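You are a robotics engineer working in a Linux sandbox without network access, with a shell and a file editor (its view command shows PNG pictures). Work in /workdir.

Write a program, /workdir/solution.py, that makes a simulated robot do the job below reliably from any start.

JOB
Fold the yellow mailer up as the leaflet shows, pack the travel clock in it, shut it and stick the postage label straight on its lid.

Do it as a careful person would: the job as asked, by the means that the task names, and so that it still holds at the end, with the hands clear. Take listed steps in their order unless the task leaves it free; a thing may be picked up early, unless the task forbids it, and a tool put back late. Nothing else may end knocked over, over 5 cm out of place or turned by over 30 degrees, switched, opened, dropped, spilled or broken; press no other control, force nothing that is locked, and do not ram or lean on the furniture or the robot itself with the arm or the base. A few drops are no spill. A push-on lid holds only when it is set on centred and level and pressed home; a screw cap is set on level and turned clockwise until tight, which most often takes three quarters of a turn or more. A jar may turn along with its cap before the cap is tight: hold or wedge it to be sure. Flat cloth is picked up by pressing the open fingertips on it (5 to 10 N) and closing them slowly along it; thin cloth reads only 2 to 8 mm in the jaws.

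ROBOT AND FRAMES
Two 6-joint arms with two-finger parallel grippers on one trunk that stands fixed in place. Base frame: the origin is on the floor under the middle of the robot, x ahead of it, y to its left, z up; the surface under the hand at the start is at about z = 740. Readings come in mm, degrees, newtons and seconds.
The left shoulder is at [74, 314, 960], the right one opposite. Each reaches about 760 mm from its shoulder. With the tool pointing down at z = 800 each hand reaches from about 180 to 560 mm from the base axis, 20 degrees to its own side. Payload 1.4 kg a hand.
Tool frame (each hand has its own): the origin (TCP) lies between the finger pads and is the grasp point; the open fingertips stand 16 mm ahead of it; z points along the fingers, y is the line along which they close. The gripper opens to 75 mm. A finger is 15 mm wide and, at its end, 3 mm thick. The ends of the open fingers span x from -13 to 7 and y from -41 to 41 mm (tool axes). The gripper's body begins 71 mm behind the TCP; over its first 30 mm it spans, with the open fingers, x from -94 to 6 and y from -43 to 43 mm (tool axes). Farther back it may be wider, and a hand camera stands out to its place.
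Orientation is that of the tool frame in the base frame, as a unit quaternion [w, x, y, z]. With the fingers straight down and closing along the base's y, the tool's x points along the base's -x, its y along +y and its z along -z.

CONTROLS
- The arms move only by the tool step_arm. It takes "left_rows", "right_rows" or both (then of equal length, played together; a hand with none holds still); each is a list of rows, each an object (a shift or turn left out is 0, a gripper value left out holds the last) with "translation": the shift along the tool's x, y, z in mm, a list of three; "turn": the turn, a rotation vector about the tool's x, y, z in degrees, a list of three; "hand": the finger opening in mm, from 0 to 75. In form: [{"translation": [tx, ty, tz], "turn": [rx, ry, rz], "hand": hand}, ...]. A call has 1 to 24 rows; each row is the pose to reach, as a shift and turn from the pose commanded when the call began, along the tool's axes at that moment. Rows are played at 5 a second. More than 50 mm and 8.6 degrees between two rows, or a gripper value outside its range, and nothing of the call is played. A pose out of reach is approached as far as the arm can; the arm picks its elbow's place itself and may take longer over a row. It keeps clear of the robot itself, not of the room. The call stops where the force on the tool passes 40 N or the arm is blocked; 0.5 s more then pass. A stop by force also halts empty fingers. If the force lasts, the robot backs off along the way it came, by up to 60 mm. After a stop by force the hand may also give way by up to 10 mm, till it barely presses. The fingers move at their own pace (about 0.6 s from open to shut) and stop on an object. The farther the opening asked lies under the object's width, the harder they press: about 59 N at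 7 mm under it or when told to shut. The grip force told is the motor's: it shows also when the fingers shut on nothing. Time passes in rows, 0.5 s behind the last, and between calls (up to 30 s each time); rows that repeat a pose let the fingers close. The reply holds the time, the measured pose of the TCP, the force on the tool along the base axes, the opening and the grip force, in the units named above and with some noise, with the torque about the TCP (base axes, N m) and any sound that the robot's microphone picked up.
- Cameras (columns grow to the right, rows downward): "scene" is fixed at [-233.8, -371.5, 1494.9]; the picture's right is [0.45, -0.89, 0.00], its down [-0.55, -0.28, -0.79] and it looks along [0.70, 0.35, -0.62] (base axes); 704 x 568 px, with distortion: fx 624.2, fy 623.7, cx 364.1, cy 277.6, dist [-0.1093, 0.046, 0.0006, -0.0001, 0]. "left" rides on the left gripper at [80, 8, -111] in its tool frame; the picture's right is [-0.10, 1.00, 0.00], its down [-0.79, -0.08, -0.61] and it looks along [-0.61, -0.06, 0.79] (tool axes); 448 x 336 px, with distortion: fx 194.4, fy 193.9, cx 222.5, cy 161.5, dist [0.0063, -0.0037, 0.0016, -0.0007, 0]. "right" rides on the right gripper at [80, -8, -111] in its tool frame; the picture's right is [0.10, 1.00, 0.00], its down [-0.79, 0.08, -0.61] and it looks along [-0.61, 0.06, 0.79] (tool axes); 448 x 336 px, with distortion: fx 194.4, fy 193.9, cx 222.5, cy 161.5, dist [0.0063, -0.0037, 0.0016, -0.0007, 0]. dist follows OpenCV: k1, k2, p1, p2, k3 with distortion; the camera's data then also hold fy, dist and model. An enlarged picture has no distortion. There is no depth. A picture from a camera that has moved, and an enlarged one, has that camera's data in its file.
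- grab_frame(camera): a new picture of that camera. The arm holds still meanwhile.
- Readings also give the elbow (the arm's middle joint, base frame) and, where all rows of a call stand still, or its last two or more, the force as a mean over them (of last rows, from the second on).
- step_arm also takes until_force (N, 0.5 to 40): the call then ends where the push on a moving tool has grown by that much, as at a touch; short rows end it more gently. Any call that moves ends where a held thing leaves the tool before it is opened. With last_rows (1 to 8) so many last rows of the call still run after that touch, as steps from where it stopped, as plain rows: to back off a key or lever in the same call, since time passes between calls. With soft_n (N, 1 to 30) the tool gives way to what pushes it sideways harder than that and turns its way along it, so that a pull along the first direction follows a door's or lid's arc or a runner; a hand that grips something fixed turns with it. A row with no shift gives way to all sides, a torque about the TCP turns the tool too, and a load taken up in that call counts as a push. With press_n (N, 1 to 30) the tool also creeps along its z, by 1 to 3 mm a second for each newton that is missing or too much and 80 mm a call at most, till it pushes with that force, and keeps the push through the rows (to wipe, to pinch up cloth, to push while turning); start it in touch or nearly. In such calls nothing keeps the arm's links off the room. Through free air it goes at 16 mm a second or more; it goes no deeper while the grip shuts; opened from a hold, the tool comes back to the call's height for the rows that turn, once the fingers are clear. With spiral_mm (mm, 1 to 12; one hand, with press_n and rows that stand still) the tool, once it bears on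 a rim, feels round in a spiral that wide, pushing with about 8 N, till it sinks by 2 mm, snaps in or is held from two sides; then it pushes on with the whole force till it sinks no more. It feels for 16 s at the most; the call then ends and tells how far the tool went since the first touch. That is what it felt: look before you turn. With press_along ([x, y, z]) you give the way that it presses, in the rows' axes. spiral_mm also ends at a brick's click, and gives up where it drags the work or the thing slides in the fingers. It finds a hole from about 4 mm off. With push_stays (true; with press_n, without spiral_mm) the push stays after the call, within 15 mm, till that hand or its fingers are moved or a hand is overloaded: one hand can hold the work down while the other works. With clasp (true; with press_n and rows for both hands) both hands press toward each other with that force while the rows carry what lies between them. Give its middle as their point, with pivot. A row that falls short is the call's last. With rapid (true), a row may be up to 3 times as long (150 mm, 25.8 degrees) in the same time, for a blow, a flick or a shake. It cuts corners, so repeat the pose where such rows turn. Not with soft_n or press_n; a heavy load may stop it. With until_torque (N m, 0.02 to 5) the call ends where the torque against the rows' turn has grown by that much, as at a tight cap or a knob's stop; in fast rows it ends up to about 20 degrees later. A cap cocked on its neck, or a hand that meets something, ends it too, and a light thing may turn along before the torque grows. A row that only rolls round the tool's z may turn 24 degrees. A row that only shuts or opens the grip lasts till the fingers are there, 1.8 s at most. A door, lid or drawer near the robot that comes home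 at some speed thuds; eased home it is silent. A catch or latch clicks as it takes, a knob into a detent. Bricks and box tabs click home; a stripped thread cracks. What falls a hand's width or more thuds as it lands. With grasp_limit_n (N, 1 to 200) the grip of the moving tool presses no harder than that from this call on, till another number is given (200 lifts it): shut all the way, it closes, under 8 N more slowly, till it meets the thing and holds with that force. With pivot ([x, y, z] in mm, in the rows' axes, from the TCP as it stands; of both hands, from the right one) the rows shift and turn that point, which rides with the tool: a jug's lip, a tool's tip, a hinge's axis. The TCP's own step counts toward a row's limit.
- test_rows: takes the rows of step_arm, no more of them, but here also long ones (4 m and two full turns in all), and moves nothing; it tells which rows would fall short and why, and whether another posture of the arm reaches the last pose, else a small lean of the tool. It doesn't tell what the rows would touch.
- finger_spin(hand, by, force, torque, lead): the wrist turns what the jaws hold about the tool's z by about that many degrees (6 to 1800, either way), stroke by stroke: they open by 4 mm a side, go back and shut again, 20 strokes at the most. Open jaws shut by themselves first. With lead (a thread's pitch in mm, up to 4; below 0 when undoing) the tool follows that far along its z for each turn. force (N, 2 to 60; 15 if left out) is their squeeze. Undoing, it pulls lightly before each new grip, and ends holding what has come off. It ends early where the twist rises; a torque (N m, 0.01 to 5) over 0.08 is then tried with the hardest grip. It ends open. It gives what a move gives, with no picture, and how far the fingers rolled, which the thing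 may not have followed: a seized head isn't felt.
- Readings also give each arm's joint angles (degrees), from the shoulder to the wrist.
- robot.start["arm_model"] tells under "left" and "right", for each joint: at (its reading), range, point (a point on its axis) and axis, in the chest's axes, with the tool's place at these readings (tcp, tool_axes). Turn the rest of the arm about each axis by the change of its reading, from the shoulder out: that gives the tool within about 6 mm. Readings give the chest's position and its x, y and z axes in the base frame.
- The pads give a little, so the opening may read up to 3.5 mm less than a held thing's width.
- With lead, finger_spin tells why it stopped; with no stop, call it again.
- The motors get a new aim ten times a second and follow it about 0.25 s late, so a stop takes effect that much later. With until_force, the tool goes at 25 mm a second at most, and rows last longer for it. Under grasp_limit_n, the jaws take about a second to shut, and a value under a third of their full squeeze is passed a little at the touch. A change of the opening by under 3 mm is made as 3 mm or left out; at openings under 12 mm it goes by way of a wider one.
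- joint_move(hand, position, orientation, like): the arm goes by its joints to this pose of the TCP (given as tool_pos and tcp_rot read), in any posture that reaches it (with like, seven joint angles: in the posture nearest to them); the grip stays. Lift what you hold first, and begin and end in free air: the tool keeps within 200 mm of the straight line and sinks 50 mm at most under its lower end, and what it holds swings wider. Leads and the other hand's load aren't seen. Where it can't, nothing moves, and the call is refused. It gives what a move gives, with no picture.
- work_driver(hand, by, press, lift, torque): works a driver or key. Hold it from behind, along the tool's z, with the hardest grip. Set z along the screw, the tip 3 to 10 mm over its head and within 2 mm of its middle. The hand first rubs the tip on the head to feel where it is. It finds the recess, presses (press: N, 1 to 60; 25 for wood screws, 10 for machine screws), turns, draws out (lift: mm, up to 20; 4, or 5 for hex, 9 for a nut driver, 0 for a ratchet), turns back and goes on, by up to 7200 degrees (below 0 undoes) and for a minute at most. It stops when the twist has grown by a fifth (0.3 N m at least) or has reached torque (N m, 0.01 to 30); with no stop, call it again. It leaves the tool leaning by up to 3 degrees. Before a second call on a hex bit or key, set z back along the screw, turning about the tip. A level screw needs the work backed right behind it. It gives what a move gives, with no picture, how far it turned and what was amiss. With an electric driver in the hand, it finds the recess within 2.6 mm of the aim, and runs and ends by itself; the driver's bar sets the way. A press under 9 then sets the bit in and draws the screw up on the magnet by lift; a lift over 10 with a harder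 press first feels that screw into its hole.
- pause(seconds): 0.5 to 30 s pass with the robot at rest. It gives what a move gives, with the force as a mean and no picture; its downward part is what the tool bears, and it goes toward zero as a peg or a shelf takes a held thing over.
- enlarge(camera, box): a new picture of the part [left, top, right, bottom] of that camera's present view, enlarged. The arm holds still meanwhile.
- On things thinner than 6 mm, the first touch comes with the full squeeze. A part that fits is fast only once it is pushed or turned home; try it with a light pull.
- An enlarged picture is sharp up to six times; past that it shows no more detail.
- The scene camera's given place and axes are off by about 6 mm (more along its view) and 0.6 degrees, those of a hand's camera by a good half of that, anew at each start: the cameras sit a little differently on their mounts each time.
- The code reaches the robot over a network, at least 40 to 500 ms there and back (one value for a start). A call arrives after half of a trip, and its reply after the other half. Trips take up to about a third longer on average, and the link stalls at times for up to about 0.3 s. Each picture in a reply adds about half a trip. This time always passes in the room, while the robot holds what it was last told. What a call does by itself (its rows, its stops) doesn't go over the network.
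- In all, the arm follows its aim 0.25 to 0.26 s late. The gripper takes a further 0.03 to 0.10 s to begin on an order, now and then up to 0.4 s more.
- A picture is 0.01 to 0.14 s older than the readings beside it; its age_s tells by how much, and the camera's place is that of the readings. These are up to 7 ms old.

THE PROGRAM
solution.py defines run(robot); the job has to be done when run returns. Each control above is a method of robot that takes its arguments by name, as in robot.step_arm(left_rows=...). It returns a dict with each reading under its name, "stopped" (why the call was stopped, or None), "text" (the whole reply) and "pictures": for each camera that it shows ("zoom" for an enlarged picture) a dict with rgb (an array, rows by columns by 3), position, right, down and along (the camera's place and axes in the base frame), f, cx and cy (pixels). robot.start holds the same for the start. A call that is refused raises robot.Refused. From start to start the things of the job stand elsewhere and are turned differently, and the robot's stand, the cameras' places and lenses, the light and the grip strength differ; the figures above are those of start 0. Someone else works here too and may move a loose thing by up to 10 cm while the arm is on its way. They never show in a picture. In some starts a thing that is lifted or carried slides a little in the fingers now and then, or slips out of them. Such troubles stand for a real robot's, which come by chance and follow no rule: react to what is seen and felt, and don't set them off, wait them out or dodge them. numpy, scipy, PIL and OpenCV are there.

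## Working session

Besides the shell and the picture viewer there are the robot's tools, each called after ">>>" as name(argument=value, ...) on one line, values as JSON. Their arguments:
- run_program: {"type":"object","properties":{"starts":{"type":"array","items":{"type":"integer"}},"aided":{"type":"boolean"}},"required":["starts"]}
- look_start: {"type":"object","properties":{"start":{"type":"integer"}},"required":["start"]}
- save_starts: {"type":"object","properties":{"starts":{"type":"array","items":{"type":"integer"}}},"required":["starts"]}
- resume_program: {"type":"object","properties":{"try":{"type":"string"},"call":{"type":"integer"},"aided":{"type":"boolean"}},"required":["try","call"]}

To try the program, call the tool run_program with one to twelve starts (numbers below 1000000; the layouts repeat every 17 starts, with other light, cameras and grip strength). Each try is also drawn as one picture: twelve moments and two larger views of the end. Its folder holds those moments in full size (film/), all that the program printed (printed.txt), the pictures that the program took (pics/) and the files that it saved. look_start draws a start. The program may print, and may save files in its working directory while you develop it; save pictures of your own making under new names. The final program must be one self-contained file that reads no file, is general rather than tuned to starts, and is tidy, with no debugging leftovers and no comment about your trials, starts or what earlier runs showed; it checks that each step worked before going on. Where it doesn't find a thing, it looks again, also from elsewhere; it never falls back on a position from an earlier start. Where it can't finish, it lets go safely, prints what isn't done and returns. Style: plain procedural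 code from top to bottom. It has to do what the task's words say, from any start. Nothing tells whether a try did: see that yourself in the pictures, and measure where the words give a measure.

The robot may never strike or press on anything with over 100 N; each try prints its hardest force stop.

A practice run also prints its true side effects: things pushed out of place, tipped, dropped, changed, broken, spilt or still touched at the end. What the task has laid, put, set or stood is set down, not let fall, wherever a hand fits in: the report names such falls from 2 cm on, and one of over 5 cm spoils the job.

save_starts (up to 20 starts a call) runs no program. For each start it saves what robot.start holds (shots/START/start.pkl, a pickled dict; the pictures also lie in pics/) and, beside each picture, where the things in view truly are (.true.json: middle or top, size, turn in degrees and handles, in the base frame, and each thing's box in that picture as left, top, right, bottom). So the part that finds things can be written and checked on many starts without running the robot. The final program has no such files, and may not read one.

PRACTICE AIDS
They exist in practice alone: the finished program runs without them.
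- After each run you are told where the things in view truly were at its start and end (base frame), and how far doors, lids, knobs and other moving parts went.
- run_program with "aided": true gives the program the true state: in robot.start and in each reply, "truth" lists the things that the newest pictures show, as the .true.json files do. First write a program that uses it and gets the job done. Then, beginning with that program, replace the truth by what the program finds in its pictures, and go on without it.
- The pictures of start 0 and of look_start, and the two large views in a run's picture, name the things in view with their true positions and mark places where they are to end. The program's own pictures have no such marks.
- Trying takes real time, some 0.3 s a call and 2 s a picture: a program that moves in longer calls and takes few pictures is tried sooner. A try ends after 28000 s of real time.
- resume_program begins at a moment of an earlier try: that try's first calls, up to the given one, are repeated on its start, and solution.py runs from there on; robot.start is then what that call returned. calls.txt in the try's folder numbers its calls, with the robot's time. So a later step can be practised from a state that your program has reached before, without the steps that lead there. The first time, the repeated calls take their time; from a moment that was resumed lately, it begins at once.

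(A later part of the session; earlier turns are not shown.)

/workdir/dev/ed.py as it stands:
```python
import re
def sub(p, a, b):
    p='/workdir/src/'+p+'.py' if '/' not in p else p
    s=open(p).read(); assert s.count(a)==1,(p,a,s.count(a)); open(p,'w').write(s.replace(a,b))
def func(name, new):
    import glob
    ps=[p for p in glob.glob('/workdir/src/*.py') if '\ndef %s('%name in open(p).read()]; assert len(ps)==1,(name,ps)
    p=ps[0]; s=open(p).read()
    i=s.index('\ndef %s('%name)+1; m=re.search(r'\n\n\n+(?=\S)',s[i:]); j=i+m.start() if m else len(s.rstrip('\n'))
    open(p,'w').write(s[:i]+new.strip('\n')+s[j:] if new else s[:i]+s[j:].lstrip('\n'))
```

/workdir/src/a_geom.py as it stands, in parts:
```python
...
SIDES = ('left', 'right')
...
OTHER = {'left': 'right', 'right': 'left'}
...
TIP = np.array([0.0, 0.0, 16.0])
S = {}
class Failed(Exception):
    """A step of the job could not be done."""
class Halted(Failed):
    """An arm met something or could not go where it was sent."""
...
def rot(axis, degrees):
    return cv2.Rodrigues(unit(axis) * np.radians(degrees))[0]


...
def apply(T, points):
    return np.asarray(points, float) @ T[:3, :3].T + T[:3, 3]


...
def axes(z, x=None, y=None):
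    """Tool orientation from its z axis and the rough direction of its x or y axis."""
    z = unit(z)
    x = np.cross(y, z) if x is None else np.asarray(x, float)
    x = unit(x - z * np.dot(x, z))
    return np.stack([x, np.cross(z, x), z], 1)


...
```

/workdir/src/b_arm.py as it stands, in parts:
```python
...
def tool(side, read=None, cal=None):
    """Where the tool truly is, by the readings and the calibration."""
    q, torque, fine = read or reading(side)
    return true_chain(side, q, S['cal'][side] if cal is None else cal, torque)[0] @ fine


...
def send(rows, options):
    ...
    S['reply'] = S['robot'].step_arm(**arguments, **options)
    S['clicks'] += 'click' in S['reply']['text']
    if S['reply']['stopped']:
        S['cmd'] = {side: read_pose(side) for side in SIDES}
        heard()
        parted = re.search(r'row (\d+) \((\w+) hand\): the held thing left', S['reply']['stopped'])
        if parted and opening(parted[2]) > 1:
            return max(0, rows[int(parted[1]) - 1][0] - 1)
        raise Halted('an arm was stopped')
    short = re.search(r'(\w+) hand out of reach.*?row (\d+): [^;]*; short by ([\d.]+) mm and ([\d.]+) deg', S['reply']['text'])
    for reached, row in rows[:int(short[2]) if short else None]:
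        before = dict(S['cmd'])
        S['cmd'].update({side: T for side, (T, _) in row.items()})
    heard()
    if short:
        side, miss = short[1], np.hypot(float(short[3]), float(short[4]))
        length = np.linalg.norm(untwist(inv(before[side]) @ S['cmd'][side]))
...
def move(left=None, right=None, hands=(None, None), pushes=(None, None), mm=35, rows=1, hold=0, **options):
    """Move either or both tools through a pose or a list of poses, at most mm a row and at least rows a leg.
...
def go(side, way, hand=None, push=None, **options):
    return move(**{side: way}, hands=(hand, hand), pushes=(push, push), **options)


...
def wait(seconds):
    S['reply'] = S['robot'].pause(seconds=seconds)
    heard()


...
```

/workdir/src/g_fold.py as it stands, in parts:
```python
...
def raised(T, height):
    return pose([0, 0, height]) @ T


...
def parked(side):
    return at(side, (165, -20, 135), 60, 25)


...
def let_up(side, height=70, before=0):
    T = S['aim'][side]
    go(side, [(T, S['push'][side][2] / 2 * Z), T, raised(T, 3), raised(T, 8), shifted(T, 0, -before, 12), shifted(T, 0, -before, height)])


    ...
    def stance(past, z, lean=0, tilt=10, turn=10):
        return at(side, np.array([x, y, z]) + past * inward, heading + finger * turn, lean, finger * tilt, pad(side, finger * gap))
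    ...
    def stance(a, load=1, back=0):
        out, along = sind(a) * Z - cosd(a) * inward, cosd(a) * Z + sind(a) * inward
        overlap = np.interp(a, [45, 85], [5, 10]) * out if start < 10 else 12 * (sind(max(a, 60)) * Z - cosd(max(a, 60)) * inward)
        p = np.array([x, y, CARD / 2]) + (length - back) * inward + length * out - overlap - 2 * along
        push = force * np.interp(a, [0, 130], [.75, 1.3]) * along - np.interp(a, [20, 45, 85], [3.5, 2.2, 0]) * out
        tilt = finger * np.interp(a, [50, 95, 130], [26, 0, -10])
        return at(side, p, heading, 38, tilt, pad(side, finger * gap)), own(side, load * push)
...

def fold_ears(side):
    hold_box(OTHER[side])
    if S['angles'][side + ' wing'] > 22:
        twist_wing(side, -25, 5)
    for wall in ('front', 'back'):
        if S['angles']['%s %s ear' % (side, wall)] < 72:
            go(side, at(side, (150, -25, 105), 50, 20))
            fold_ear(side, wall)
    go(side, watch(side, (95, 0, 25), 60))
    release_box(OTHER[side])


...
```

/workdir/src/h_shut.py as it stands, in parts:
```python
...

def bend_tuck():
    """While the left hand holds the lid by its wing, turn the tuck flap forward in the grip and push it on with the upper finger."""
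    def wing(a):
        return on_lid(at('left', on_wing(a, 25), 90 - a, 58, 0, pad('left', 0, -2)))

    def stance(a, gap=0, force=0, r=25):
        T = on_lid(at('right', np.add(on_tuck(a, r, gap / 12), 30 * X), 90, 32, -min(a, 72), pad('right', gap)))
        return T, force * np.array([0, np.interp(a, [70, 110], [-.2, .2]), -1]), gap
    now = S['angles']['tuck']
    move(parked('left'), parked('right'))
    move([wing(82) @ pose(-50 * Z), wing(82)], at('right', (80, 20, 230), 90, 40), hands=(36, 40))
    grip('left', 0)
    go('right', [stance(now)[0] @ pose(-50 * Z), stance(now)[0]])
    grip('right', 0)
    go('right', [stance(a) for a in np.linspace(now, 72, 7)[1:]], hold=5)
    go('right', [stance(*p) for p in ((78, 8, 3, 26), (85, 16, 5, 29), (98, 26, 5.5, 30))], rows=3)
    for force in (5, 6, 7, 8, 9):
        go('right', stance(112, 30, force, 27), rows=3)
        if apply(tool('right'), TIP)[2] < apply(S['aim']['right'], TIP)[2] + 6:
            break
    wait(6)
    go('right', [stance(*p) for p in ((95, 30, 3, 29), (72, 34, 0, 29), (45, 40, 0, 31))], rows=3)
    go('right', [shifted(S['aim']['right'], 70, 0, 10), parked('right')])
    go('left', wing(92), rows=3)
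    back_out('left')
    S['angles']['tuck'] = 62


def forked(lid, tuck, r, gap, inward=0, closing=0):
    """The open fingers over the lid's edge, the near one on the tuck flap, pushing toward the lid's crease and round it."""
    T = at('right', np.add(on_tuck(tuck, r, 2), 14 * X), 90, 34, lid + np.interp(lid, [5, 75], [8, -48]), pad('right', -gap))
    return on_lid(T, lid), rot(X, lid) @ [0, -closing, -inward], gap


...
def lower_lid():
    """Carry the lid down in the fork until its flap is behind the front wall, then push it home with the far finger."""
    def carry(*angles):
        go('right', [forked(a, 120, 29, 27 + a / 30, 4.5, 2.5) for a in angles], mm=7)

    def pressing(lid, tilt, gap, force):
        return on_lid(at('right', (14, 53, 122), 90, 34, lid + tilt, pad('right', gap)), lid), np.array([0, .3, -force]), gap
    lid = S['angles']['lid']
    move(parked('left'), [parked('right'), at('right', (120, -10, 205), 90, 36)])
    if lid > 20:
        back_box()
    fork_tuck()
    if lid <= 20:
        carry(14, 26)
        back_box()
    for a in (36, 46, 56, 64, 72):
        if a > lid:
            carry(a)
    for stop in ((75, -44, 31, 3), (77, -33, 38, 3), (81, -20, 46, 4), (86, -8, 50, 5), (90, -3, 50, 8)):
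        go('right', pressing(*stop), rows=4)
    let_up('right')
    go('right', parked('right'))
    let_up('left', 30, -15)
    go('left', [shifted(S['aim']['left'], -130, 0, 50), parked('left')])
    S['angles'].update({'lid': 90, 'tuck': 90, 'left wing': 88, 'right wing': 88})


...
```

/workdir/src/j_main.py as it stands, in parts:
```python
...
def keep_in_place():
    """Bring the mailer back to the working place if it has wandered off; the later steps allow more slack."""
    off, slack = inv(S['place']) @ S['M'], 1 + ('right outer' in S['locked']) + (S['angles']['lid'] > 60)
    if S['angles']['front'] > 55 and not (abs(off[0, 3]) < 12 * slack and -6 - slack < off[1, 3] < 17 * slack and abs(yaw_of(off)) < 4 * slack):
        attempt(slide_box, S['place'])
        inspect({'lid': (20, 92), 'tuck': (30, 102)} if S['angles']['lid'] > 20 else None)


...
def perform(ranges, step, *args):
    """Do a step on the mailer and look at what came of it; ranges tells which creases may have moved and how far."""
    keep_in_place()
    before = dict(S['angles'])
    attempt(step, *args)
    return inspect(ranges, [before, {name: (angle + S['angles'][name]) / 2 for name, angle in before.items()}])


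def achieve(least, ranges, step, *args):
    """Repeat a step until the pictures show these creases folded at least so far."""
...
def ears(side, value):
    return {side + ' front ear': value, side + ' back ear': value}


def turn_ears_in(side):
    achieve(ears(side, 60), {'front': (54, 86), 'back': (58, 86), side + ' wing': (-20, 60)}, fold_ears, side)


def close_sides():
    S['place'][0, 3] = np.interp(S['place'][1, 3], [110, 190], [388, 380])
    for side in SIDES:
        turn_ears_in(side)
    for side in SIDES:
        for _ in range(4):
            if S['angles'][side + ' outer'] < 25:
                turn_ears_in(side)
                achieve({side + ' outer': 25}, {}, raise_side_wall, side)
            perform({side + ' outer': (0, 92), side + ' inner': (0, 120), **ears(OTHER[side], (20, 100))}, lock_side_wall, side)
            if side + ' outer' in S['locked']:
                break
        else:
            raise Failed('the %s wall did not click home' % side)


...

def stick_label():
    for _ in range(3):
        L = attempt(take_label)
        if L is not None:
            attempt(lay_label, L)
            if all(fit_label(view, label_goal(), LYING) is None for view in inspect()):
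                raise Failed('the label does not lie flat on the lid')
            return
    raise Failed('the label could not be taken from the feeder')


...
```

```bash
cd /workdir && python3 - <<'E'
import sys; sys.path.insert(0,'dev')
from ed import *
sub('h_shut','''def bend_tuck():''','''def lag(side, way):
    """How far the fingertips fall short of their aim along a direction in the mailer's axes."""
    return (apply(S['aim'][side], TIP) - apply(tool(side), TIP)) @ S['M'][:3, :3] @ way


def bend_tuck():''')
sub('h_shut',"def stance(a, gap=0, force=0, r=25):","def stance(a, gap=0, force=0, r=28):")
sub('h_shut',"""((78, 8, 3, 26), (85, 16, 5, 29), (98, 26, 5.5, 30))], rows=3)
    for force in (5, 6, 7, 8, 9):
        go('right', stance(112, 30, force, 27), rows=3)
        if apply(tool('right'), TIP)[2] < apply(S['aim']['right'], TIP)[2] + 6:
            break
    wait(6)
""","""((78, 8, 3, 28), (85, 16, 4.5, 30), (98, 26, 5, 30))], rows=3)
    force = 4.5
    for _ in range(10):
        go('right', stance(112, 30, force, 27), rows=3)
        force = np.clip(force + np.clip(lag('right', -Z) / 6 - .3, -3, 1), 1, 10)
""")
sub('h_shut',"""    def carry(*angles):
        go('right', [forked(a, 120, 29, 27 + a / 30, 4.5, 2.5) for a in angles], mm=7)
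""","""    def carry(a, closing):
        for _ in range(3):
            go('right', forked(a, 120, 29, 27 + a / 30, 4.5, closing), mm=7)
            behind = lag('right', rot(X, a) @ -Y)
            closing = min(closing + .2 * max(behind - 7, 0), 5.5)
            if behind < 11:
                break
        return closing
""")
sub('h_shut',"""    lid = S['angles']['lid']
    move(parked('left'), [parked('right'), at""","""    lid, closing = S['angles']['lid'], 2.5
    move(parked('left'), [parked('right'), at""")
sub('h_shut',"        carry(14, 26)\n","        closing = carry(26, carry(14, closing))\n")
sub('h_shut',"            carry(a)\n","            closing = carry(a, closing)\n")
sub('h_shut',"    let_up('right')\n    go('right', parked('right'))\n    let_up('left', 30, -15)","    let_up('right', 115)\n    go('right', [raised(parked('right'), 30), parked('right')])\n    let_up('left', 30, -15)")
sub('b_arm',"        raise Halted('an arm was stopped')","        S['adrift'] |= set(SIDES)\n        raise Halted('an arm was stopped')")
E
./seg 82 6 491 533 130 | grep -E " M |==|fit|label|hang"
```

```text
 fit 0.97 s0.000 d(6 -24 0.5) L=79/78 T=101/97 rw=88/88
== inspect 493 
== press_lid 498 
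 fit 0.99 s0.000 d(0 0 -0.1) L=93/91 T=94/88
== inspect 501 
 label [1.67 1.06 0.12 0.52 0.02 0.06]
#511 R(253 2 74) e(0 -4 -4) f(0 1 1) o47.9 | !rlabel=9
#512 R(252 3 82) e(1 0 1) f(0 0 0) o0.4 | !rlabel=0 !rfeeder=2
#513 R(255 13 153) e(0 -1 -4) f(0 0 1) o0.4 | !rlabel=2 !rfeeder=10
 hanging [-4.74 -0.35 -0.67 -0.02 -0.23 -0.4 ]
== take_label 516 
#517 R(30 -29 60) e(-2 -4 -1) f(0 2 0) o0.4 M 342 90 741 y-91 t0 | !rlabel=0 !rslab=6
#518 L(20 15 61) e(1 -1 3) f(0 0 -1) o28.1 | !llabel=1
#519 L(19 17 51) e(0 1 1) f(0 0 -7) o28.1 | !llabel=0
#520 R(31 -24 64) e(0 -2 -2) f(0 1 0) o14.4 M 342 89 741 y-91 t0 | !rslab=7 !rlabel=0 !hands=14
#521 R(91 -49 63) e(0 -2 -3) f(0 1 0) o14.4 | !rslab=-9 !rlabel=2
#524 L(17 -13 50) e(-4 0 0) f(1 0 -9) o28.1 M 342 90 741 y-91 t0 | !llabel=0
#525 L(35 -20 49) e(-4 -2 -1) f(1 0 -9) o28.1 | !llabel=1
#526 L(-2 -20 49) e(-5 -2 -1) f(1 0 -9) o28.1 | !llabel=1
#527 L(-1 20 51) e(-4 -1 1) f(1 0 -9) o28.1 | !llabel=1
#528 L(34 20 51) e(-5 -1 1) f(2 0 -10) o28.1 | !llabel=1
#529 L(38 24 90) e(-1 3 0) f(0 0 0) o28.1 | !llabel=1
== lay_label 530 
 fit 0.98 s0.000 d(1 -2 0.1) T=94/88
== inspect 533 
```

```bash
cd /workdir && python3 - <<'E'
import sys; sys.path.insert(0,'dev')
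from ed import *
sub('g_fold',"def fold_ears(side):\n","def fold_ears(side, least):\n")
sub('g_fold',"(side, wall)] < 72:","(side, wall)] < least:")
func('turn_ears_in','''
def turn_ears_in(side, least=75):
    """Fold a side's ears until they rest so far in that the rising side wall does not wedge under them."""
    ranges = {**ears(side, (-8, 100)), 'front': (54, 86), 'back': (58, 86), side + ' wing': (-20, 60)}
    for angle in (least, 72):
        if any(S['angles'][name] < angle for name in ears(side, None)):
            perform(ranges, fold_ears, side, angle)
    achieve(ears(side, 60), ranges, fold_ears, side, 60)


def close_side(side):
    wall = side + ' outer'
    for tries in range(6):
        if S['angles'][wall] < 25:
            turn_ears_in(side, 83 if tries else 74)
            perform({wall: (-8, 100)}, raise_side_wall, side)
        if S['angles'][wall] >= 25:
            perform({wall: (0, 92), side + ' inner': (0, 120), **ears(OTHER[side], (20, 100))}, lock_side_wall, side)
        if wall in S['locked']:
            return
    raise Failed('the %s wall did not click home' % side)
''')
func('close_sides','''
def close_sides():
    S['place'][0, 3] = np.interp(S['place'][1, 3], [110, 190], [388, 380])
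    for side in SIDES:
        turn_ears_in(side, 74)
    for side in SIDES:
        close_side(side)
''')
sub('j_main',"def turn_ears_in(side, least=75):","def turn_ears_in(side, least):")
sub('j_main',"def stick_label():\n","def stick_label():\n    keep_in_place()\n")
E
./dry t 2>&1 | tail -40; ./mk f
```

```text
raise_walls:84 perform:37 attempt:28 set_back_wall:216 !r:rw=-3
raise_walls:85 perform:37 attempt:28 set_front_wall:232 turn_up:81 !rwristT=-1
raise_walls:85 perform:37 attempt:28 set_front_wall:232 turn_up:84 !rwristT=5
close_sides:117 turn_ears_in:97 perform:37 attempt:28 fold_ears:278 twist_wing:199 !l:lw=-4 !lshort=-2
close_sides:117 turn_ears_in:97 perform:37 attempt:28 fold_ears:278 twist_wing:201 !l:lw=-3
close_sides:117 turn_ears_in:97 perform:37 attempt:28 fold_ears:282 fold_ear:268 !l:lbe=-3
close_sides:117 turn_ears_in:97 perform:37 attempt:28 fold_ears:282 fold_ear:268 !r:rbe=-3
close_sides:119 close_side:108 perform:37 attempt:28 lock_side_wall:370 stand_wall:337 !r:rfe=-3
close_sides:119 close_side:108 perform:37 attempt:28 lock_side_wall:372 pinch_side_wall:321 !l:li=-6
close_sides:119 close_side:108 perform:37 attempt:28 lock_side_wall:372 pinch_side_wall:322 !l:li=-6
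close_sides:119 close_side:108 perform:37 attempt:28 lock_side_wall:377 stand_wall:337 !r:rfe=-3
close_sides:119 close_side:108 perform:37 attempt:28 lock_side_wall:379 seat_tab:31 seat_tab:349 !l:li=-6
close_sides:119 close_side:108 perform:37 attempt:28 lock_side_wall:379 seat_tab:31 seat_tab:351 !l:li=-7
close_sides:119 close_side:108 perform:37 attempt:28 lock_side_wall:379 seat_tab:31 seat_tab:351 !l:li=-7
close_sides:119 close_side:108 perform:37 attempt:28 lock_side_wall:379 seat_tab:31 seat_tab:351 !l:li=-6
close_sides:119 close_side:108 perform:37 attempt:28 lock_side_wall:384 leave_side_wall:355 !l:lt=-3 !l:li=-4 !l:lfe=-3
close_sides:119 close_side:108 perform:37 attempt:28 lock_side_wall:372 pinch_side_wall:321 !r:ri=-7
close_sides:119 close_side:108 perform:37 attempt:28 lock_side_wall:372 pinch_side_wall:322 !r:ri=-6
close_sides:119 close_side:108 perform:37 attempt:28 lock_side_wall:379 seat_tab:31 seat_tab:349 !r:ri=-6
close_sides:119 close_side:108 perform:37 attempt:28 lock_side_wall:379 seat_tab:31 seat_tab:351 !r:ri=-7
close_sides:119 close_side:108 perform:37 attempt:28 lock_side_wall:379 seat_tab:31 seat_tab:351 !r:ri=-6
close_sides:119 close_side:108 perform:37 attempt:28 lock_side_wall:379 seat_tab:31 seat_tab:351 !r:ri=-7
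close_sides:119 close_side:108 perform:37 attempt:28 lock_side_wall:384 leave_side_wall:355 !r:ri=-4 !r:rfe=-3
pack:125 perform:37 attempt:28 pack_clock:162 set_clock_down:141 !lwristT=4
pack:125 perform:37 attempt:28 pack_clock:162 set_clock_down:141 !lwristT=4
pack:125 perform:37 attempt:28 pack_clock:162 set_clock_down:142 !lwristT=4
shut:132 perform:37 attempt:28 fold_wing:33 !l:lw=-4
shut:132 perform:37 attempt:28 fold_wing:33 !r:rw=-4
shut:135 perform:37 attempt:28 lower_lid:121 fork_tuck:93 !r:T=-3
shut:135 perform:37 attempt:28 lower_lid:121 fork_tuck:93 !r:T=-3
shut:135 perform:37 attempt:28 lower_lid:123 carry:108 !r:T=-4
shut:135 perform:37 attempt:28 lower_lid:123 carry:108 !r:T=-6
shut:135 perform:37 attempt:28 lower_lid:124 back_box:100 !l:L=-10
shut:135 perform:37 attempt:28 lower_lid:124 back_box:101 !l:L=-10
shut:135 perform:37 attempt:28 lower_lid:127 carry:108 !r:T=-4
shut:135 perform:37 attempt:28 lower_lid:132 let_up:48 !l:L=-10
   label [0. 0. 0. 0. 0. 0.]
   hanging [0. 0. 0. 0. 0. 0.]
seconds 663.2
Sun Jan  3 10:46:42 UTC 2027
```

>>> run_program(starts=[8,11,13,14,15,16], aided=true)

```text
start 8: the program ran to its end; ended at 1009 s after 488 calls; force stops 0; side effects: none; picture: runs/084_start8/film.png
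truly, at the start (base frame, mm): yellow mailer middle [394.0, 2.0, 741.0], turned -104.0 degrees; travel clock middle [454.0, 381.0, 752.0], turned -168.0 degrees; yellow mailer inside top [398.0, 1.0, 743.0], turned -104.0 degrees; postage label middle [493.0, -245.0, 815.0], turned -107.0 degrees; yellow mailer right inner wall middle [353.0, -159.0, 741.0], turned to 0.0 degrees (shut 90.0, open 0.0); yellow mailer right wall top middle [360.0, -134.0, 741.0], turned to 0.0 degrees (shut 90.0, open 0.0); yellow mailer right front ear middle [296.0, -84.0, 741.0], turned to -0.0 degrees (shut 90.0, open 0.0); yellow mailer right outer wall middle [367.0, -107.0, 741.0], turned to -0.0 degrees (shut 90.0, open 0.0); yellow mailer right back ear middle [440.0, -120.0, 741.0], turned to 0.0 degrees (shut 90.0, open 0.0); yellow mailer front wall middle [321.0, 20.0, 741.0], turned to 0.0 degrees (shut 90.0, open 0.0); yellow mailer back wall middle [467.0, -17.0, 741.0], turned to -0.0 degrees (shut 90.0, open 0.0); yellow mailer right lid wing middle [517.0, -126.0, 741.0], turned to 0.0 degrees (shut 90.0, open 0.0); label feeder middle [532.0, -257.0, 777.0], turned -107.0 degrees; yellow mailer lid middle [539.0, -35.0, 741.0], turned to -0.0 degrees (shut 90.0, open 0.0); yellow mailer left front ear middle [348.0, 124.0, 741.0], turned to -0.0 degrees (shut 90.0, open 0.0); yellow mailer left outer wall middle [422.0, 111.0, 741.0], turned to -0.0 degrees (shut 90.0, open 0.0)
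truly, at the end (base frame, mm): yellow mailer middle [394.0, 41.0, 741.0], turned -89.0 degrees; yellow mailer inside top [398.0, 41.0, 743.0], turned -89.0 degrees; postage label middle [396.0, 18.0, 789.0], turned -90.0 degrees; yellow mailer right wall top middle [394.0, -44.0, 789.0], turned to 92.6 degrees (shut 90.0, open 0.0); letter box door of flat 8 middle [292.0, -496.0, 1007.0], turned to 0.0 degrees (shut 0.0, open 88.0); letter flap of flat 8 middle [292.0, -496.0, 1040.0], turned to -0.0 degrees (shut 0.0, open 80.0); yellow mailer left wall top middle [393.0, 126.0, 790.0], turned to 80.3 degrees (shut 90.0, open 0.0); yellow mailer right outer wall middle [394.0, -48.0, 766.0], turned to 89.4 degrees (shut 90.0, open 0.0); yellow mailer right lid wing middle [394.0, -36.0, 770.0], turned to 88.6 degrees (shut 90.0, open 0.0); yellow mailer right inner wall middle [394.0, -40.0, 766.0], turned to 86.5 degrees (shut 90.0, open 0.0); yellow mailer left outer wall middle [393.0, 130.0, 766.0], turned to 89.5 degrees (shut 90.0, open 0.0); yellow mailer left inner wall middle [393.0, 122.0, 767.0], turned to 98.7 degrees (shut 90.0, open 0.0); yellow mailer right back ear middle [423.0, -44.0, 764.0], turned to 89.4 degrees (shut 90.0, open 0.0); yellow mailer left lid wing middle [393.0, 118.0, 770.0], turned to 88.7 degrees (shut 90.0, open 0.0); label feeder middle [532.0, -257.0, 777.0], turned -107.0 degrees; letter box lock of flat 8 middle [192.0, -510.0, 990.0], turned to 0.0 degrees (shut 0.0, open 90.0)
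truly, parts that move: yellow mailer right inner wall turns from 90 (shut) to 0 (open) degrees: 0 at the start, 0 to 108.4 on the way, 86.5 at the end; yellow mailer right wall top turns from 90 (shut) to 0 (open) degrees: 0 at the start, 0 to 94.6 on the way, 92.6 at the end; yellow mailer right front ear turns from 90 (shut) to 0 (open) degrees: -0 at the start, -1.5 to 140.9 on the way, 89.4 at the end; yellow mailer right outer wall turns from 90 (shut) to 0 (open) degrees: -0 at the start, -0 to 90.6 on the way, 89.4 at the end; yellow mailer right back ear turns from 90 (shut) to 0 (open) degrees: 0 at the start, -6.8 to 136 on the way, 89.4 at the end; yellow mailer front wall turns from 90 (shut) to 0 (open) degrees: 0 at the start, 0 to 135.1 on the way, 89.3 at the end; yellow mailer back wall turns from 90 (shut) to 0 (open) degrees: -0 at the start, -0 to 91.6 on the way, 91.2 at the end; yellow mailer right lid wing turns from 90 (shut) to 0 (open) degrees: 0 at the start, -1.3 to 142.3 on the way, 88.6 at the end
The mailer is folded, packed, shut and labelled.

start 11: the program ran to its end; ended at 957 s after 468 calls; force stops 0; side effects: none; picture: runs/084_start11/film.png
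truly, at the start (base frame, mm): yellow mailer middle [457.0, 163.0, 741.0], turned -62.0 degrees; travel clock middle [508.0, 414.0, 752.0], turned 157.0 degrees; yellow mailer inside top [461.0, 165.0, 743.0], turned -62.0 degrees; postage label middle [538.0, -241.0, 815.0], turned -106.0 degrees; letter box door of flat 8 middle [342.0, -496.0, 1007.0], turned to 0.0 degrees (shut 0.0, open 88.0); letter box lock of flat 8 middle [242.0, -510.0, 990.0], turned to 0.0 degrees (shut 0.0, open 90.0); letter flap of flat 8 middle [342.0, -496.0, 1040.0], turned to -0.0 degrees (shut 0.0, open 80.0); letter box lock of flat 7 middle [512.0, -510.0, 990.0], turned to 0.0 degrees (shut 0.0, open 90.0); letter box door of flat 7 middle [612.0, -496.0, 1007.0], turned to 0.0 degrees (shut 0.0, open 88.0); letter flap of flat 7 middle [612.0, -496.0, 1040.0], turned to -0.0 degrees (shut 0.0, open 80.0); label feeder middle [577.0, -252.0, 777.0], turned -106.0 degrees; yellow mailer left inner wall middle [378.0, 309.0, 741.0], turned to 0.0 degrees (shut 90.0, open 0.0); letter box door of flat 5 middle [612.0, -496.0, 1132.0], turned to 0.0 degrees (shut 0.0, open 88.0); yellow mailer left wall top middle [390.0, 286.0, 741.0], turned to -0.0 degrees (shut 90.0, open 0.0); yellow mailer left outer wall middle [403.0, 262.0, 741.0], turned to -0.0 degrees (shut 90.0, open 0.0); yellow mailer left front ear middle [341.0, 221.0, 741.0], turned to -0.0 degrees (shut 90.0, open 0.0)
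truly, at the end (base frame, mm): yellow mailer middle [383.0, 46.0, 741.0], turned -87.0 degrees; yellow mailer inside top [387.0, 46.0, 743.0], turned -87.0 degrees; postage label middle [383.0, 27.0, 789.0], turned -88.0 degrees; yellow mailer right wall top middle [387.0, -39.0, 789.0], turned to 92.2 degrees (shut 90.0, open 0.0); letter box door of flat 8 middle [342.0, -496.0, 1007.0], turned to 0.0 degrees (shut 0.0, open 88.0); yellow mailer left wall top middle [378.0, 131.0, 790.0], turned to 78.3 degrees (shut 90.0, open 0.0); letter flap of flat 8 middle [342.0, -496.0, 1040.0], turned to -0.0 degrees (shut 0.0, open 80.0); yellow mailer right outer wall middle [387.0, -43.0, 766.0], turned to 89.4 degrees (shut 90.0, open 0.0); letter box lock of flat 8 middle [242.0, -510.0, 990.0], turned to 0.0 degrees (shut 0.0, open 90.0); yellow mailer right lid wing middle [387.0, -31.0, 770.0], turned to 88.6 degrees (shut 90.0, open 0.0); yellow mailer right inner wall middle [386.0, -35.0, 766.0], turned to 87.0 degrees (shut 90.0, open 0.0); yellow mailer left outer wall middle [378.0, 134.0, 766.0], turned to 89.5 degrees (shut 90.0, open 0.0); yellow mailer left inner wall middle [379.0, 127.0, 768.0], turned to 100.6 degrees (shut 90.0, open 0.0); yellow mailer left lid wing middle [379.0, 123.0, 770.0], turned to 88.7 degrees (shut 90.0, open 0.0); yellow mailer right back ear middle [416.0, -38.0, 764.0], turned to 89.4 degrees (shut 90.0, open 0.0); letter box door of flat 6 middle [342.0, -496.0, 1132.0], turned to 0.0 degrees (shut 0.0, open 88.0)
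truly, parts that move: letter box door of flat 8 turns from 0 (shut) to 88 (open) degrees: 0 at the start, 0 to 0 on the way, 0 at the end; letter box lock of flat 8 turns from 0 (shut) to 90 (open) degrees: 0 at the start, 0 to 0 on the way, 0 at the end; letter flap of flat 8 turns from 0 (shut) to 80 (open) degrees: -0 at the start, -0 to -0 on the way, -0 at the end; letter box lock of flat 7 turns from 0 (shut) to 90 (open) degrees: 0 at the start, 0 to 0 on the way, 0 at the end; letter box door of flat 7 turns from 0 (shut) to 88 (open) degrees: 0 at the start, 0 to 0 on the way, 0 at the end; letter flap of flat 7 turns from 0 (shut) to 80 (open) degrees: -0 at the start, -0 to -0 on the way, -0 at the end; yellow mailer left inner wall turns from 90 (shut) to 0 (open) degrees: 0 at the start, 0 to 121.1 on the way, 100.6 at the end; letter box door of flat 5 turns from 0 (shut) to 88 (open) degrees: 0 at the start, 0 to 0 on the way, 0 at the end
The mailer is folded, packed, shut and labelled.

start 13: the program ran to its end; ended at 1103 s after 525 calls; force stops 0; side effects: none; picture: runs/084_start13/film.png
truly, at the start (base frame, mm): yellow mailer middle [302.0, 71.0, 741.0], turned -58.0 degrees; travel clock middle [356.0, 421.0, 752.0], turned -19.0 degrees; yellow mailer inside top [305.0, 73.0, 743.0], turned -58.0 degrees; postage label middle [390.0, -255.0, 815.0], turned -78.0 degrees; yellow mailer right front ear middle [295.0, -59.0, 741.0], turned to -0.0 degrees (shut 90.0, open 0.0); yellow mailer left back ear middle [309.0, 201.0, 741.0], turned to 0.0 degrees (shut 90.0, open 0.0); yellow mailer left lid wing middle [381.0, 230.0, 741.0], turned to 0.0 degrees (shut 90.0, open 0.0); yellow mailer front wall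 middle [238.0, 31.0, 741.0], turned to 0.0 degrees (shut 90.0, open 0.0); yellow mailer right outer wall middle [361.0, -25.0, 741.0], turned to -0.0 degrees (shut 90.0, open 0.0); yellow mailer left outer wall middle [243.0, 167.0, 741.0], turned to -0.0 degrees (shut 90.0, open 0.0); yellow mailer back wall middle [366.0, 111.0, 741.0], turned to -0.0 degrees (shut 90.0, open 0.0); yellow mailer right wall top middle [376.0, -48.0, 741.0], turned to 0.0 degrees (shut 90.0, open 0.0); yellow mailer left wall top middle [228.0, 190.0, 741.0], turned to -0.0 degrees (shut 90.0, open 0.0); yellow mailer lid middle [429.0, 150.0, 741.0], turned to -0.0 degrees (shut 90.0, open 0.0); yellow mailer right inner wall middle [390.0, -71.0, 741.0], turned to 0.0 degrees (shut 90.0, open 0.0); yellow mailer left inner wall middle [214.0, 212.0, 741.0], turned to -0.0 degrees (shut 90.0, open 0.0)
truly, at the end (base frame, mm): yellow mailer middle [391.0, 70.0, 741.0], turned -91.0 degrees; yellow mailer inside top [395.0, 70.0, 743.0], turned -91.0 degrees; postage label middle [391.0, 49.0, 790.0], turned -91.0 degrees; label feeder middle [430.0, -246.0, 777.0], turned -78.0 degrees; yellow mailer left wall top middle [393.0, 155.0, 790.0], turned to 77.9 degrees (shut 90.0, open 0.0); letter box door of flat 8 middle [242.0, -496.0, 1007.0], turned to 0.0 degrees (shut 0.0, open 88.0); yellow mailer left outer wall middle [393.0, 158.0, 766.0], turned to 89.5 degrees (shut 90.0, open 0.0); yellow mailer left inner wall middle [393.0, 151.0, 768.0], turned to 101.0 degrees (shut 90.0, open 0.0); yellow mailer left lid wing middle [393.0, 147.0, 770.0], turned to 88.7 degrees (shut 90.0, open 0.0); letter flap of flat 8 middle [242.0, -496.0, 1040.0], turned to -0.0 degrees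 (shut 0.0, open 80.0); yellow mailer right wall top middle [390.0, -16.0, 789.0], turned to 91.9 degrees (shut 90.0, open 0.0); yellow mailer right outer wall middle [389.0, -19.0, 766.0], turned to 89.4 degrees (shut 90.0, open 0.0); yellow mailer right lid wing middle [390.0, -8.0, 770.0], turned to 88.6 degrees (shut 90.0, open 0.0); yellow mailer right inner wall middle [390.0, -12.0, 766.0], turned to 87.3 degrees (shut 90.0, open 0.0); letter box door of flat 6 middle [242.0, -496.0, 1132.0], turned to 0.0 degrees (shut 0.0, open 88.0); yellow mailer right back ear middle [418.0, -16.0, 764.0], turned to 89.4 degrees (shut 90.0, open 0.0)
truly, parts that move: yellow mailer right front ear turns from 90 (shut) to 0 (open) degrees: -0 at the start, -1.5 to 142.3 on the way, 89.4 at the end; yellow mailer left back ear turns from 90 (shut) to 0 (open) degrees: 0 at the start, -6.7 to 135.6 on the way, 89.5 at the end; yellow mailer left lid wing turns from 90 (shut) to 0 (open) degrees: 0 at the start, -19.7 to 140.8 on the way, 88.7 at the end; yellow mailer front wall turns from 90 (shut) to 0 (open) degrees: 0 at the start, 0 to 135 on the way, 89.3 at the end; yellow mailer right outer wall turns from 90 (shut) to 0 (open) degrees: -0 at the start, -0 to 90.5 on the way, 89.4 at the end; yellow mailer left outer wall turns from 90 (shut) to 0 (open) degrees: -0 at the start, -0 to 93.4 on the way, 89.5 at the end; yellow mailer back wall turns from 90 (shut) to 0 (open) degrees: -0 at the start, -0 to 91.6 on the way, 91.2 at the end; yellow mailer right wall top turns from 90 (shut) to 0 (open) degrees: 0 at the start, 0 to 97.6 on the way, 91.9 at the end
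The mailer is folded, packed, shut and labelled.

start 14: the program ran to its end; ended at 1034 s after 478 calls; force stops 1, the hardest at 40 N; side effects: none; picture: runs/084_start14/film.png
truly, at the start (base frame, mm): yellow mailer middle [427.0, 30.0, 741.0], turned -95.0 degrees; travel clock middle [407.0, 409.0, 752.0], turned -33.0 degrees; yellow mailer inside top [430.0, 30.0, 743.0], turned -95.0 degrees; postage label middle [517.0, -199.0, 815.0], turned -66.0 degrees; yellow mailer right front ear middle [343.0, -70.0, 741.0], turned to -0.0 degrees (shut 90.0, open 0.0); yellow mailer front wall middle [352.0, 37.0, 741.0], turned to 0.0 degrees (shut 90.0, open 0.0); yellow mailer right outer wall middle [416.0, -82.0, 741.0], turned to -0.0 degrees (shut 90.0, open 0.0); yellow mailer right wall top middle [414.0, -109.0, 741.0], turned to 0.0 degrees (shut 90.0, open 0.0); yellow mailer right inner wall middle [412.0, -135.0, 741.0], turned to 0.0 degrees (shut 90.0, open 0.0); yellow mailer left front ear middle [362.0, 144.0, 741.0], turned to -0.0 degrees (shut 90.0, open 0.0); yellow mailer left outer wall middle [437.0, 143.0, 741.0], turned to -0.0 degrees (shut 90.0, open 0.0); yellow mailer left wall top middle [439.0, 170.0, 741.0], turned to -0.0 degrees (shut 90.0, open 0.0); yellow mailer left inner wall middle [441.0, 196.0, 741.0], turned to 0.0 degrees (shut 90.0, open 0.0); yellow mailer right back ear middle [491.0, -83.0, 741.0], turned to 0.0 degrees (shut 90.0, open 0.0); yellow mailer back wall middle [502.0, 24.0, 741.0], turned to -0.0 degrees (shut 90.0, open 0.0); yellow mailer left back ear middle [510.0, 130.0, 741.0], turned to 0.0 degrees (shut 90.0, open 0.0)
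truly, at the end (base frame, mm): yellow mailer middle [386.0, 78.0, 741.0], turned -90.0 degrees; yellow mailer inside top [390.0, 78.0, 743.0], turned -90.0 degrees; postage label middle [389.0, 55.0, 789.0], turned -90.0 degrees; yellow mailer left wall top middle [386.0, 163.0, 790.0], turned to 78.6 degrees (shut 90.0, open 0.0); letter box door of flat 8 middle [292.0, -496.0, 1007.0], turned to 0.0 degrees (shut 0.0, open 88.0); yellow mailer left outer wall middle [386.0, 166.0, 766.0], turned to 89.5 degrees (shut 90.0, open 0.0); yellow mailer left inner wall middle [386.0, 159.0, 768.0], turned to 100.4 degrees (shut 90.0, open 0.0); yellow mailer left lid wing middle [386.0, 155.0, 770.0], turned to 88.7 degrees (shut 90.0, open 0.0); letter flap of flat 8 middle [292.0, -496.0, 1040.0], turned to -0.0 degrees (shut 0.0, open 80.0); yellow mailer right wall top middle [385.0, -8.0, 789.0], turned to 92.3 degrees (shut 90.0, open 0.0); yellow mailer right outer wall middle [385.0, -11.0, 766.0], turned to 89.4 degrees (shut 90.0, open 0.0); letter box lock of flat 8 middle [192.0, -510.0, 990.0], turned to 0.0 degrees (shut 0.0, open 90.0); letter box door of flat 6 middle [292.0, -496.0, 1132.0], turned to 0.0 degrees (shut 0.0, open 88.0); yellow mailer right inner wall middle [385.0, -4.0, 766.0], turned to 86.9 degrees (shut 90.0, open 0.0); yellow mailer right lid wing middle [386.0, 0.0, 770.0], turned to 88.6 degrees (shut 90.0, open 0.0); yellow mailer lid middle [386.0, 78.0, 787.0], turned to 91.5 degrees (shut 90.0, open 0.0)
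truly, parts that move: yellow mailer right front ear turns from 90 (shut) to 0 (open) degrees: -0 at the start, -1.7 to 140.4 on the way, 89.4 at the end; yellow mailer front wall turns from 90 (shut) to 0 (open) degrees: 0 at the start, 0 to 135.2 on the way, 89.3 at the end; yellow mailer right outer wall turns from 90 (shut) to 0 (open) degrees: -0 at the start, -0 to 90.6 on the way, 89.4 at the end; yellow mailer right wall top turns from 90 (shut) to 0 (open) degrees: 0 at the start, 0 to 98.8 on the way, 92.3 at the end; yellow mailer right inner wall turns from 90 (shut) to 0 (open) degrees: 0 at the start, 0 to 108.9 on the way, 86.9 at the end; yellow mailer left front ear turns from 90 (shut) to 0 (open) degrees: -0 at the start, -1.7 to 144 on the way, 89.4 at the end; yellow mailer left outer wall turns from 90 (shut) to 0 (open) degrees: -0 at the start, -0 to 93 on the way, 89.5 at the end; yellow mailer left wall top turns from 90 (shut) to 0 (open) degrees: -0 at the start, -0.1 to 81.4 on the way, 78.6 at the end
The mailer is folded, packed, shut and labelled.

start 15: the program ran to its end; ended at 1042 s after 511 calls; force stops 0; side effects: none; picture: runs/084_start15/film.png
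truly, at the start (base frame, mm): yellow mailer middle [339.0, 125.0, 741.0], turned -121.0 degrees; travel clock middle [338.0, 460.0, 752.0], turned 149.0 degrees; yellow mailer inside top [342.0, 123.0, 743.0], turned -121.0 degrees; postage label middle [422.0, -227.0, 815.0], turned -74.0 degrees; yellow mailer left front ear middle [330.0, 255.0, 741.0], turned to -0.0 degrees (shut 90.0, open 0.0); yellow mailer front wall middle [274.0, 163.0, 741.0], turned to 0.0 degrees (shut 90.0, open 0.0); yellow mailer right inner wall middle [254.0, -18.0, 741.0], turned to 0.0 degrees (shut 90.0, open 0.0); yellow mailer left outer wall middle [396.0, 222.0, 741.0], turned to -0.0 degrees (shut 90.0, open 0.0); yellow mailer right wall top middle [267.0, 5.0, 741.0], turned to 0.0 degrees (shut 90.0, open 0.0); yellow mailer left wall top middle [410.0, 245.0, 741.0], turned to -0.0 degrees (shut 90.0, open 0.0); yellow mailer left inner wall middle [424.0, 268.0, 741.0], turned to 0.0 degrees (shut 90.0, open 0.0); yellow mailer right outer wall middle [281.0, 28.0, 741.0], turned to -0.0 degrees (shut 90.0, open 0.0); yellow mailer right back ear middle [348.0, -5.0, 741.0], turned to 0.0 degrees (shut 90.0, open 0.0); yellow mailer right front ear middle [220.0, 71.0, 741.0], turned to -0.0 degrees (shut 90.0, open 0.0); yellow mailer right lid wing middle [420.0, -33.0, 741.0], turned to 0.0 degrees (shut 90.0, open 0.0); yellow mailer left back ear middle [457.0, 179.0, 741.0], turned to 0.0 degrees (shut 90.0, open 0.0)
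truly, at the end (base frame, mm): yellow mailer middle [387.0, 79.0, 741.0], turned -89.0 degrees; yellow mailer inside top [391.0, 79.0, 743.0], turned -89.0 degrees; postage label middle [390.0, 55.0, 789.0], turned -89.0 degrees; yellow mailer left wall top middle [386.0, 164.0, 790.0], turned to 78.0 degrees (shut 90.0, open 0.0); label feeder middle [462.0, -216.0, 777.0], turned -74.0 degrees; yellow mailer left outer wall middle [386.0, 167.0, 766.0], turned to 89.5 degrees (shut 90.0, open 0.0); yellow mailer left inner wall middle [386.0, 160.0, 768.0], turned to 101.0 degrees (shut 90.0, open 0.0); yellow mailer left lid wing middle [386.0, 156.0, 770.0], turned to 88.7 degrees (shut 90.0, open 0.0); letter box door of flat 8 middle [242.0, -496.0, 1007.0], turned to 0.0 degrees (shut 0.0, open 88.0); letter flap of flat 8 middle [242.0, -496.0, 1040.0], turned to -0.0 degrees (shut 0.0, open 80.0); yellow mailer right wall top middle [388.0, -7.0, 790.0], turned to 90.6 degrees (shut 90.0, open 0.0); letter box lock of flat 7 middle [412.0, -510.0, 990.0], turned to 0.0 degrees (shut 0.0, open 90.0); yellow mailer right outer wall middle [388.0, -10.0, 766.0], turned to 89.4 degrees (shut 90.0, open 0.0); yellow mailer right inner wall middle [388.0, -3.0, 766.0], turned to 88.6 degrees (shut 90.0, open 0.0); yellow mailer right lid wing middle [388.0, 1.0, 770.0], turned to 88.6 degrees (shut 90.0, open 0.0); letter box door of flat 6 middle [242.0, -496.0, 1132.0], turned to 0.0 degrees (shut 0.0, open 88.0)
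truly, parts that move: yellow mailer left front ear turns from 90 (shut) to 0 (open) degrees: -0 at the start, -1.6 to 139.4 on the way, 89.4 at the end; yellow mailer front wall turns from 90 (shut) to 0 (open) degrees: 0 at the start, 0 to 135.1 on the way, 89.3 at the end; yellow mailer right inner wall turns from 90 (shut) to 0 (open) degrees: 0 at the start, 0 to 107.9 on the way, 88.6 at the end; yellow mailer left outer wall turns from 90 (shut) to 0 (open) degrees: -0 at the start, -0 to 91.9 on the way, 89.5 at the end; yellow mailer right wall top turns from 90 (shut) to 0 (open) degrees: 0 at the start, 0 to 98.9 on the way, 90.6 at the end; yellow mailer left wall top turns from 90 (shut) to 0 (open) degrees: -0 at the start, -0.1 to 80.8 on the way, 78 at the end; yellow mailer left inner wall turns from 90 (shut) to 0 (open) degrees: 0 at the start, 0 to 119.4 on the way, 101 at the end; yellow mailer right outer wall turns from 90 (shut) to 0 (open) degrees: -0 at the start, -0 to 90.6 on the way, 89.4 at the end
The mailer is folded, packed, shut and labelled.

start 16: the program ran to its end; ended at 1034 s after 485 calls; force stops 0; side effects: none; picture: runs/084_start16/film.png
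truly, at the start (base frame, mm): yellow mailer middle [342.0, 1.0, 741.0], turned -77.0 degrees; travel clock middle [382.0, 288.0, 752.0], turned -53.0 degrees; yellow mailer inside top [346.0, 2.0, 743.0], turned -77.0 degrees; postage label middle [431.0, -357.0, 815.0], turned -65.0 degrees; yellow mailer right front ear middle [295.0, -120.0, 741.0], turned to -0.0 degrees (shut 90.0, open 0.0); yellow mailer right outer wall middle [368.0, -108.0, 741.0], turned to -0.0 degrees (shut 90.0, open 0.0); yellow mailer right wall top middle [374.0, -135.0, 741.0], turned to 0.0 degrees (shut 90.0, open 0.0); yellow mailer right inner wall middle [380.0, -161.0, 741.0], turned to 0.0 degrees (shut 90.0, open 0.0); yellow mailer front wall middle [269.0, -16.0, 741.0], turned to 0.0 degrees (shut 90.0, open 0.0); yellow mailer right back ear middle [439.0, -86.0, 741.0], turned to 0.0 degrees (shut 90.0, open 0.0); yellow mailer back wall middle [416.0, 19.0, 741.0], turned to -0.0 degrees (shut 90.0, open 0.0); yellow mailer right lid wing middle [510.0, -55.0, 741.0], turned to 0.0 degrees (shut 90.0, open 0.0); yellow mailer left front ear middle [245.0, 88.0, 741.0], turned to -0.0 degrees (shut 90.0, open 0.0); yellow mailer left outer wall middle [316.0, 111.0, 741.0], turned to -0.0 degrees (shut 90.0, open 0.0); yellow mailer lid middle [488.0, 36.0, 741.0], turned to -0.0 degrees (shut 90.0, open 0.0); label feeder middle [469.0, -340.0, 777.0], turned -65.0 degrees
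truly, at the end (base frame, mm): yellow mailer middle [400.0, 24.0, 741.0], turned -88.0 degrees; yellow mailer inside top [404.0, 24.0, 743.0], turned -88.0 degrees; postage label middle [399.0, 3.0, 789.0], turned -88.0 degrees; yellow mailer right wall top middle [403.0, -61.0, 789.0], turned to 92.6 degrees (shut 90.0, open 0.0); yellow mailer right outer wall middle [403.0, -64.0, 766.0], turned to 89.4 degrees (shut 90.0, open 0.0); yellow mailer right lid wing middle [403.0, -53.0, 770.0], turned to 88.6 degrees (shut 90.0, open 0.0); yellow mailer right inner wall middle [403.0, -57.0, 766.0], turned to 86.6 degrees (shut 90.0, open 0.0); label feeder middle [469.0, -340.0, 777.0], turned -65.0 degrees; yellow mailer left wall top middle [396.0, 109.0, 790.0], turned to 79.2 degrees (shut 90.0, open 0.0); yellow mailer right back ear middle [432.0, -60.0, 764.0], turned to 89.4 degrees (shut 90.0, open 0.0); yellow mailer left outer wall middle [396.0, 113.0, 766.0], turned to 89.5 degrees (shut 90.0, open 0.0); yellow mailer left inner wall middle [396.0, 106.0, 768.0], turned to 99.8 degrees (shut 90.0, open 0.0); yellow mailer left lid wing middle [397.0, 102.0, 770.0], turned to 88.7 degrees (shut 90.0, open 0.0); yellow mailer lid middle [400.0, 24.0, 787.0], turned to 91.5 degrees (shut 90.0, open 0.0); yellow mailer front wall middle [348.0, 22.0, 765.0], turned to 89.3 degrees (shut 90.0, open 0.0); yellow mailer tuck flap middle [351.0, 22.0, 764.0], turned to 88.0 degrees (shut 90.0, open 0.0)
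truly, parts that move: yellow mailer right front ear turns from 90 (shut) to 0 (open) degrees: -0 at the start, -2 to 140 on the way, 89.4 at the end; yellow mailer right outer wall turns from 90 (shut) to 0 (open) degrees: -0 at the start, -0 to 90.6 on the way, 89.4 at the end; yellow mailer right wall top turns from 90 (shut) to 0 (open) degrees: 0 at the start, 0 to 98.9 on the way, 92.6 at the end; yellow mailer right inner wall turns from 90 (shut) to 0 (open) degrees: 0 at the start, 0 to 96.9 on the way, 86.6 at the end; yellow mailer front wall turns from 90 (shut) to 0 (open) degrees: 0 at the start, 0 to 135.3 on the way, 89.3 at the end; yellow mailer right back ear turns from 90 (shut) to 0 (open) degrees: 0 at the start, -6.8 to 136.3 on the way, 89.4 at the end; yellow mailer back wall turns from 90 (shut) to 0 (open) degrees: -0 at the start, -0 to 91.6 on the way, 91.2 at the end; yellow mailer right lid wing turns from 90 (shut) to 0 (open) degrees: 0 at the start, 0 to 143.1 on the way, 88.6 at the end
The mailer is folded, packed, shut and labelled.
```

```bash
cd /workdir && ./dig 84 20 6; grep -n "== seat_tab" runs/084_start11/notes.txt; 
```

```text
084_start11 cal29 [267 51 217 365 51] drag53 cal110 wing120 brk142 back154 front168 SLIDE176 earL202 earR222 raiseL236 rollL246 seatL275 raiseR294 rollR305 seatR314 pack341 fwL354 fwR368 tuck392 lid419 press427 take443 lay457
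  cal #24 R(76 -91 114) e(5 -20 14) f(0 0 -3) o75.1 | !rshort=-27
  brk #130 L(-87 59 171) e(-1 -68 71) f(0 -1 0) o1.9 M 337 50 783 y-90 t53 | F=52 B=2 L=-2
  lock_side_wall #276 L(-70 9 16) e(21 12 4) f(-4 1 -3) o17.3 M 389 29 744 y-89 t2 |
084_start13 cal62 [0 74 158 365 74] drag84 cal141 wing151 brk173 back185 front199 SLIDE207 earL233 earL247 earR267 earL281 raiseL295 rollL305 seatL334 raiseR353 rollR364 seatR373 pack398 fwL411 fwR425 tuck449 lid476 press484 take500 lay514
  brk #161 L(-90 62 173) e(-4 -64 74) f(1 -1 -1) o2.1 M 358 78 784 y-90 t54 | F=54 B=2 L=-2 head pan, tilt: [11.1, 63.8]
  ear #222 L(-69 -31 20) e(-4 -21 -10) f(2 1 0) o32.1 M 397 76 741 y-92 t0 | F=92 lfe=11 head pan, tilt: [11.1, 63.8]
084_start14 cal29 [233 84 146 365 84] drag46 cal103 wing113 brk135 back147 front161 SLIDE169 earL195 earR233 raiseL247 rollL257 seatL286 raiseR305 rollR316 seatR325 pack350 fwL364 fwR378 tuck402 lid429 press437 take453 lay467
  brk #123 L(-87 59 170) e(-2 -68 71) f(0 0 -1) o1.9 M 354 84 783 y-90 t54 | F=53 L=-2 ro=2
  inspect #209 L(-42 -11 5) e(3 1 2) f(0 0 0) o24.1 R(143 73 25) e(20 4 18) f(0 0 1) o0.0 M 397 85 741 y-90 t0 | !rlabel=8 !rfeeder=0 stopped in row 12 (right hand):  at 40 N 
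084_start15 cal29 [0 84 202 365 84] drag50 cal107 wing117 brk139 back151 front165 SLIDE173 earL199 earL213 earR233 earL247 raiseL261 rollL271 seatL300 raiseR319 rollR330 seatR339 pack375 fwL389 SLIDE397 fwR411 tuck435 lid462 press470 take486 lay500
  brk #127 L(-86 73 163) e(-1 -54 63) f(0 -1 -1) o2.0 M 359 85 781 y-90 t50 | F=49 B=2
  ear #188 L(-67 -35 23) e(-1 -21 -9) f(1 1 0) o32.0 M 396 84 741 y-91 t0 | F=92 lfe=13
  inspect #341 R(63 6 26) e(-28 9 13) f(4 3 -6) o33.6 M 413 112 741 y-91 t0 | L=0 rt=91 right hand out of reach (row 1: the arm can't take that pose from this posture; short by 0.0 mm and 8.0 degrees)
  inspect #347 R(78 -15 175) e(21 -9 3) f(7 -5 2) o33.6 |
  inspect #349 R(319 -110 192) e(17 -20 -35) f(11 -9 24) o74.4 |
084_start16 cal30 [0 -33 34 365 34] drag44 cal101 wing111 brk133 back145 front159 SLIDE167 earL193 earL207 earR227 earL241 raiseL255 rollL265 seatL294 raiseR313 rollR324 seatR333 pack358 fwL372 fwR385 tuck409 lid436 press444 take460 lay474
  brk #121 L(-87 60 171) e(-1 -67 72) f(0 -1 -1) o2.0 M 355 30 782 y-90 t52 | F=52 B=2 ro=2
  ear #182 L(-71 -35 21) e(-5 -22 -11) f(2 1 0) o32.4 | F=94 lfe=4
084_start8 cal29 [219 31 143 365 50] drag46 cal103 wing113 brk135 back147 front161 SLIDE169 earL195 earL209 earR229 earL243 raiseL257 rollL267 seatL296 raiseR315 rollR326 seatR335 pack360 fwL374 fwR388 tuck412 lid439 press447 take463 lay477
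  brk #123 L(-89 61 170) e(-3 -66 70) f(0 -2 0) o2.0 M 356 52 783 y-90 t54 | F=53 L=-2
  ear #184 L(-70 -33 19) e(-4 -22 -11) f(2 1 1) o32.2 R(52 -14 -1) e(7 -2 -4) f(-1 0 -20) o24.1 M 395 51 741 y-91 t0 | F=94 lfe=8
238:== seat_tab left 275 
282:== seat_tab right 314 
```

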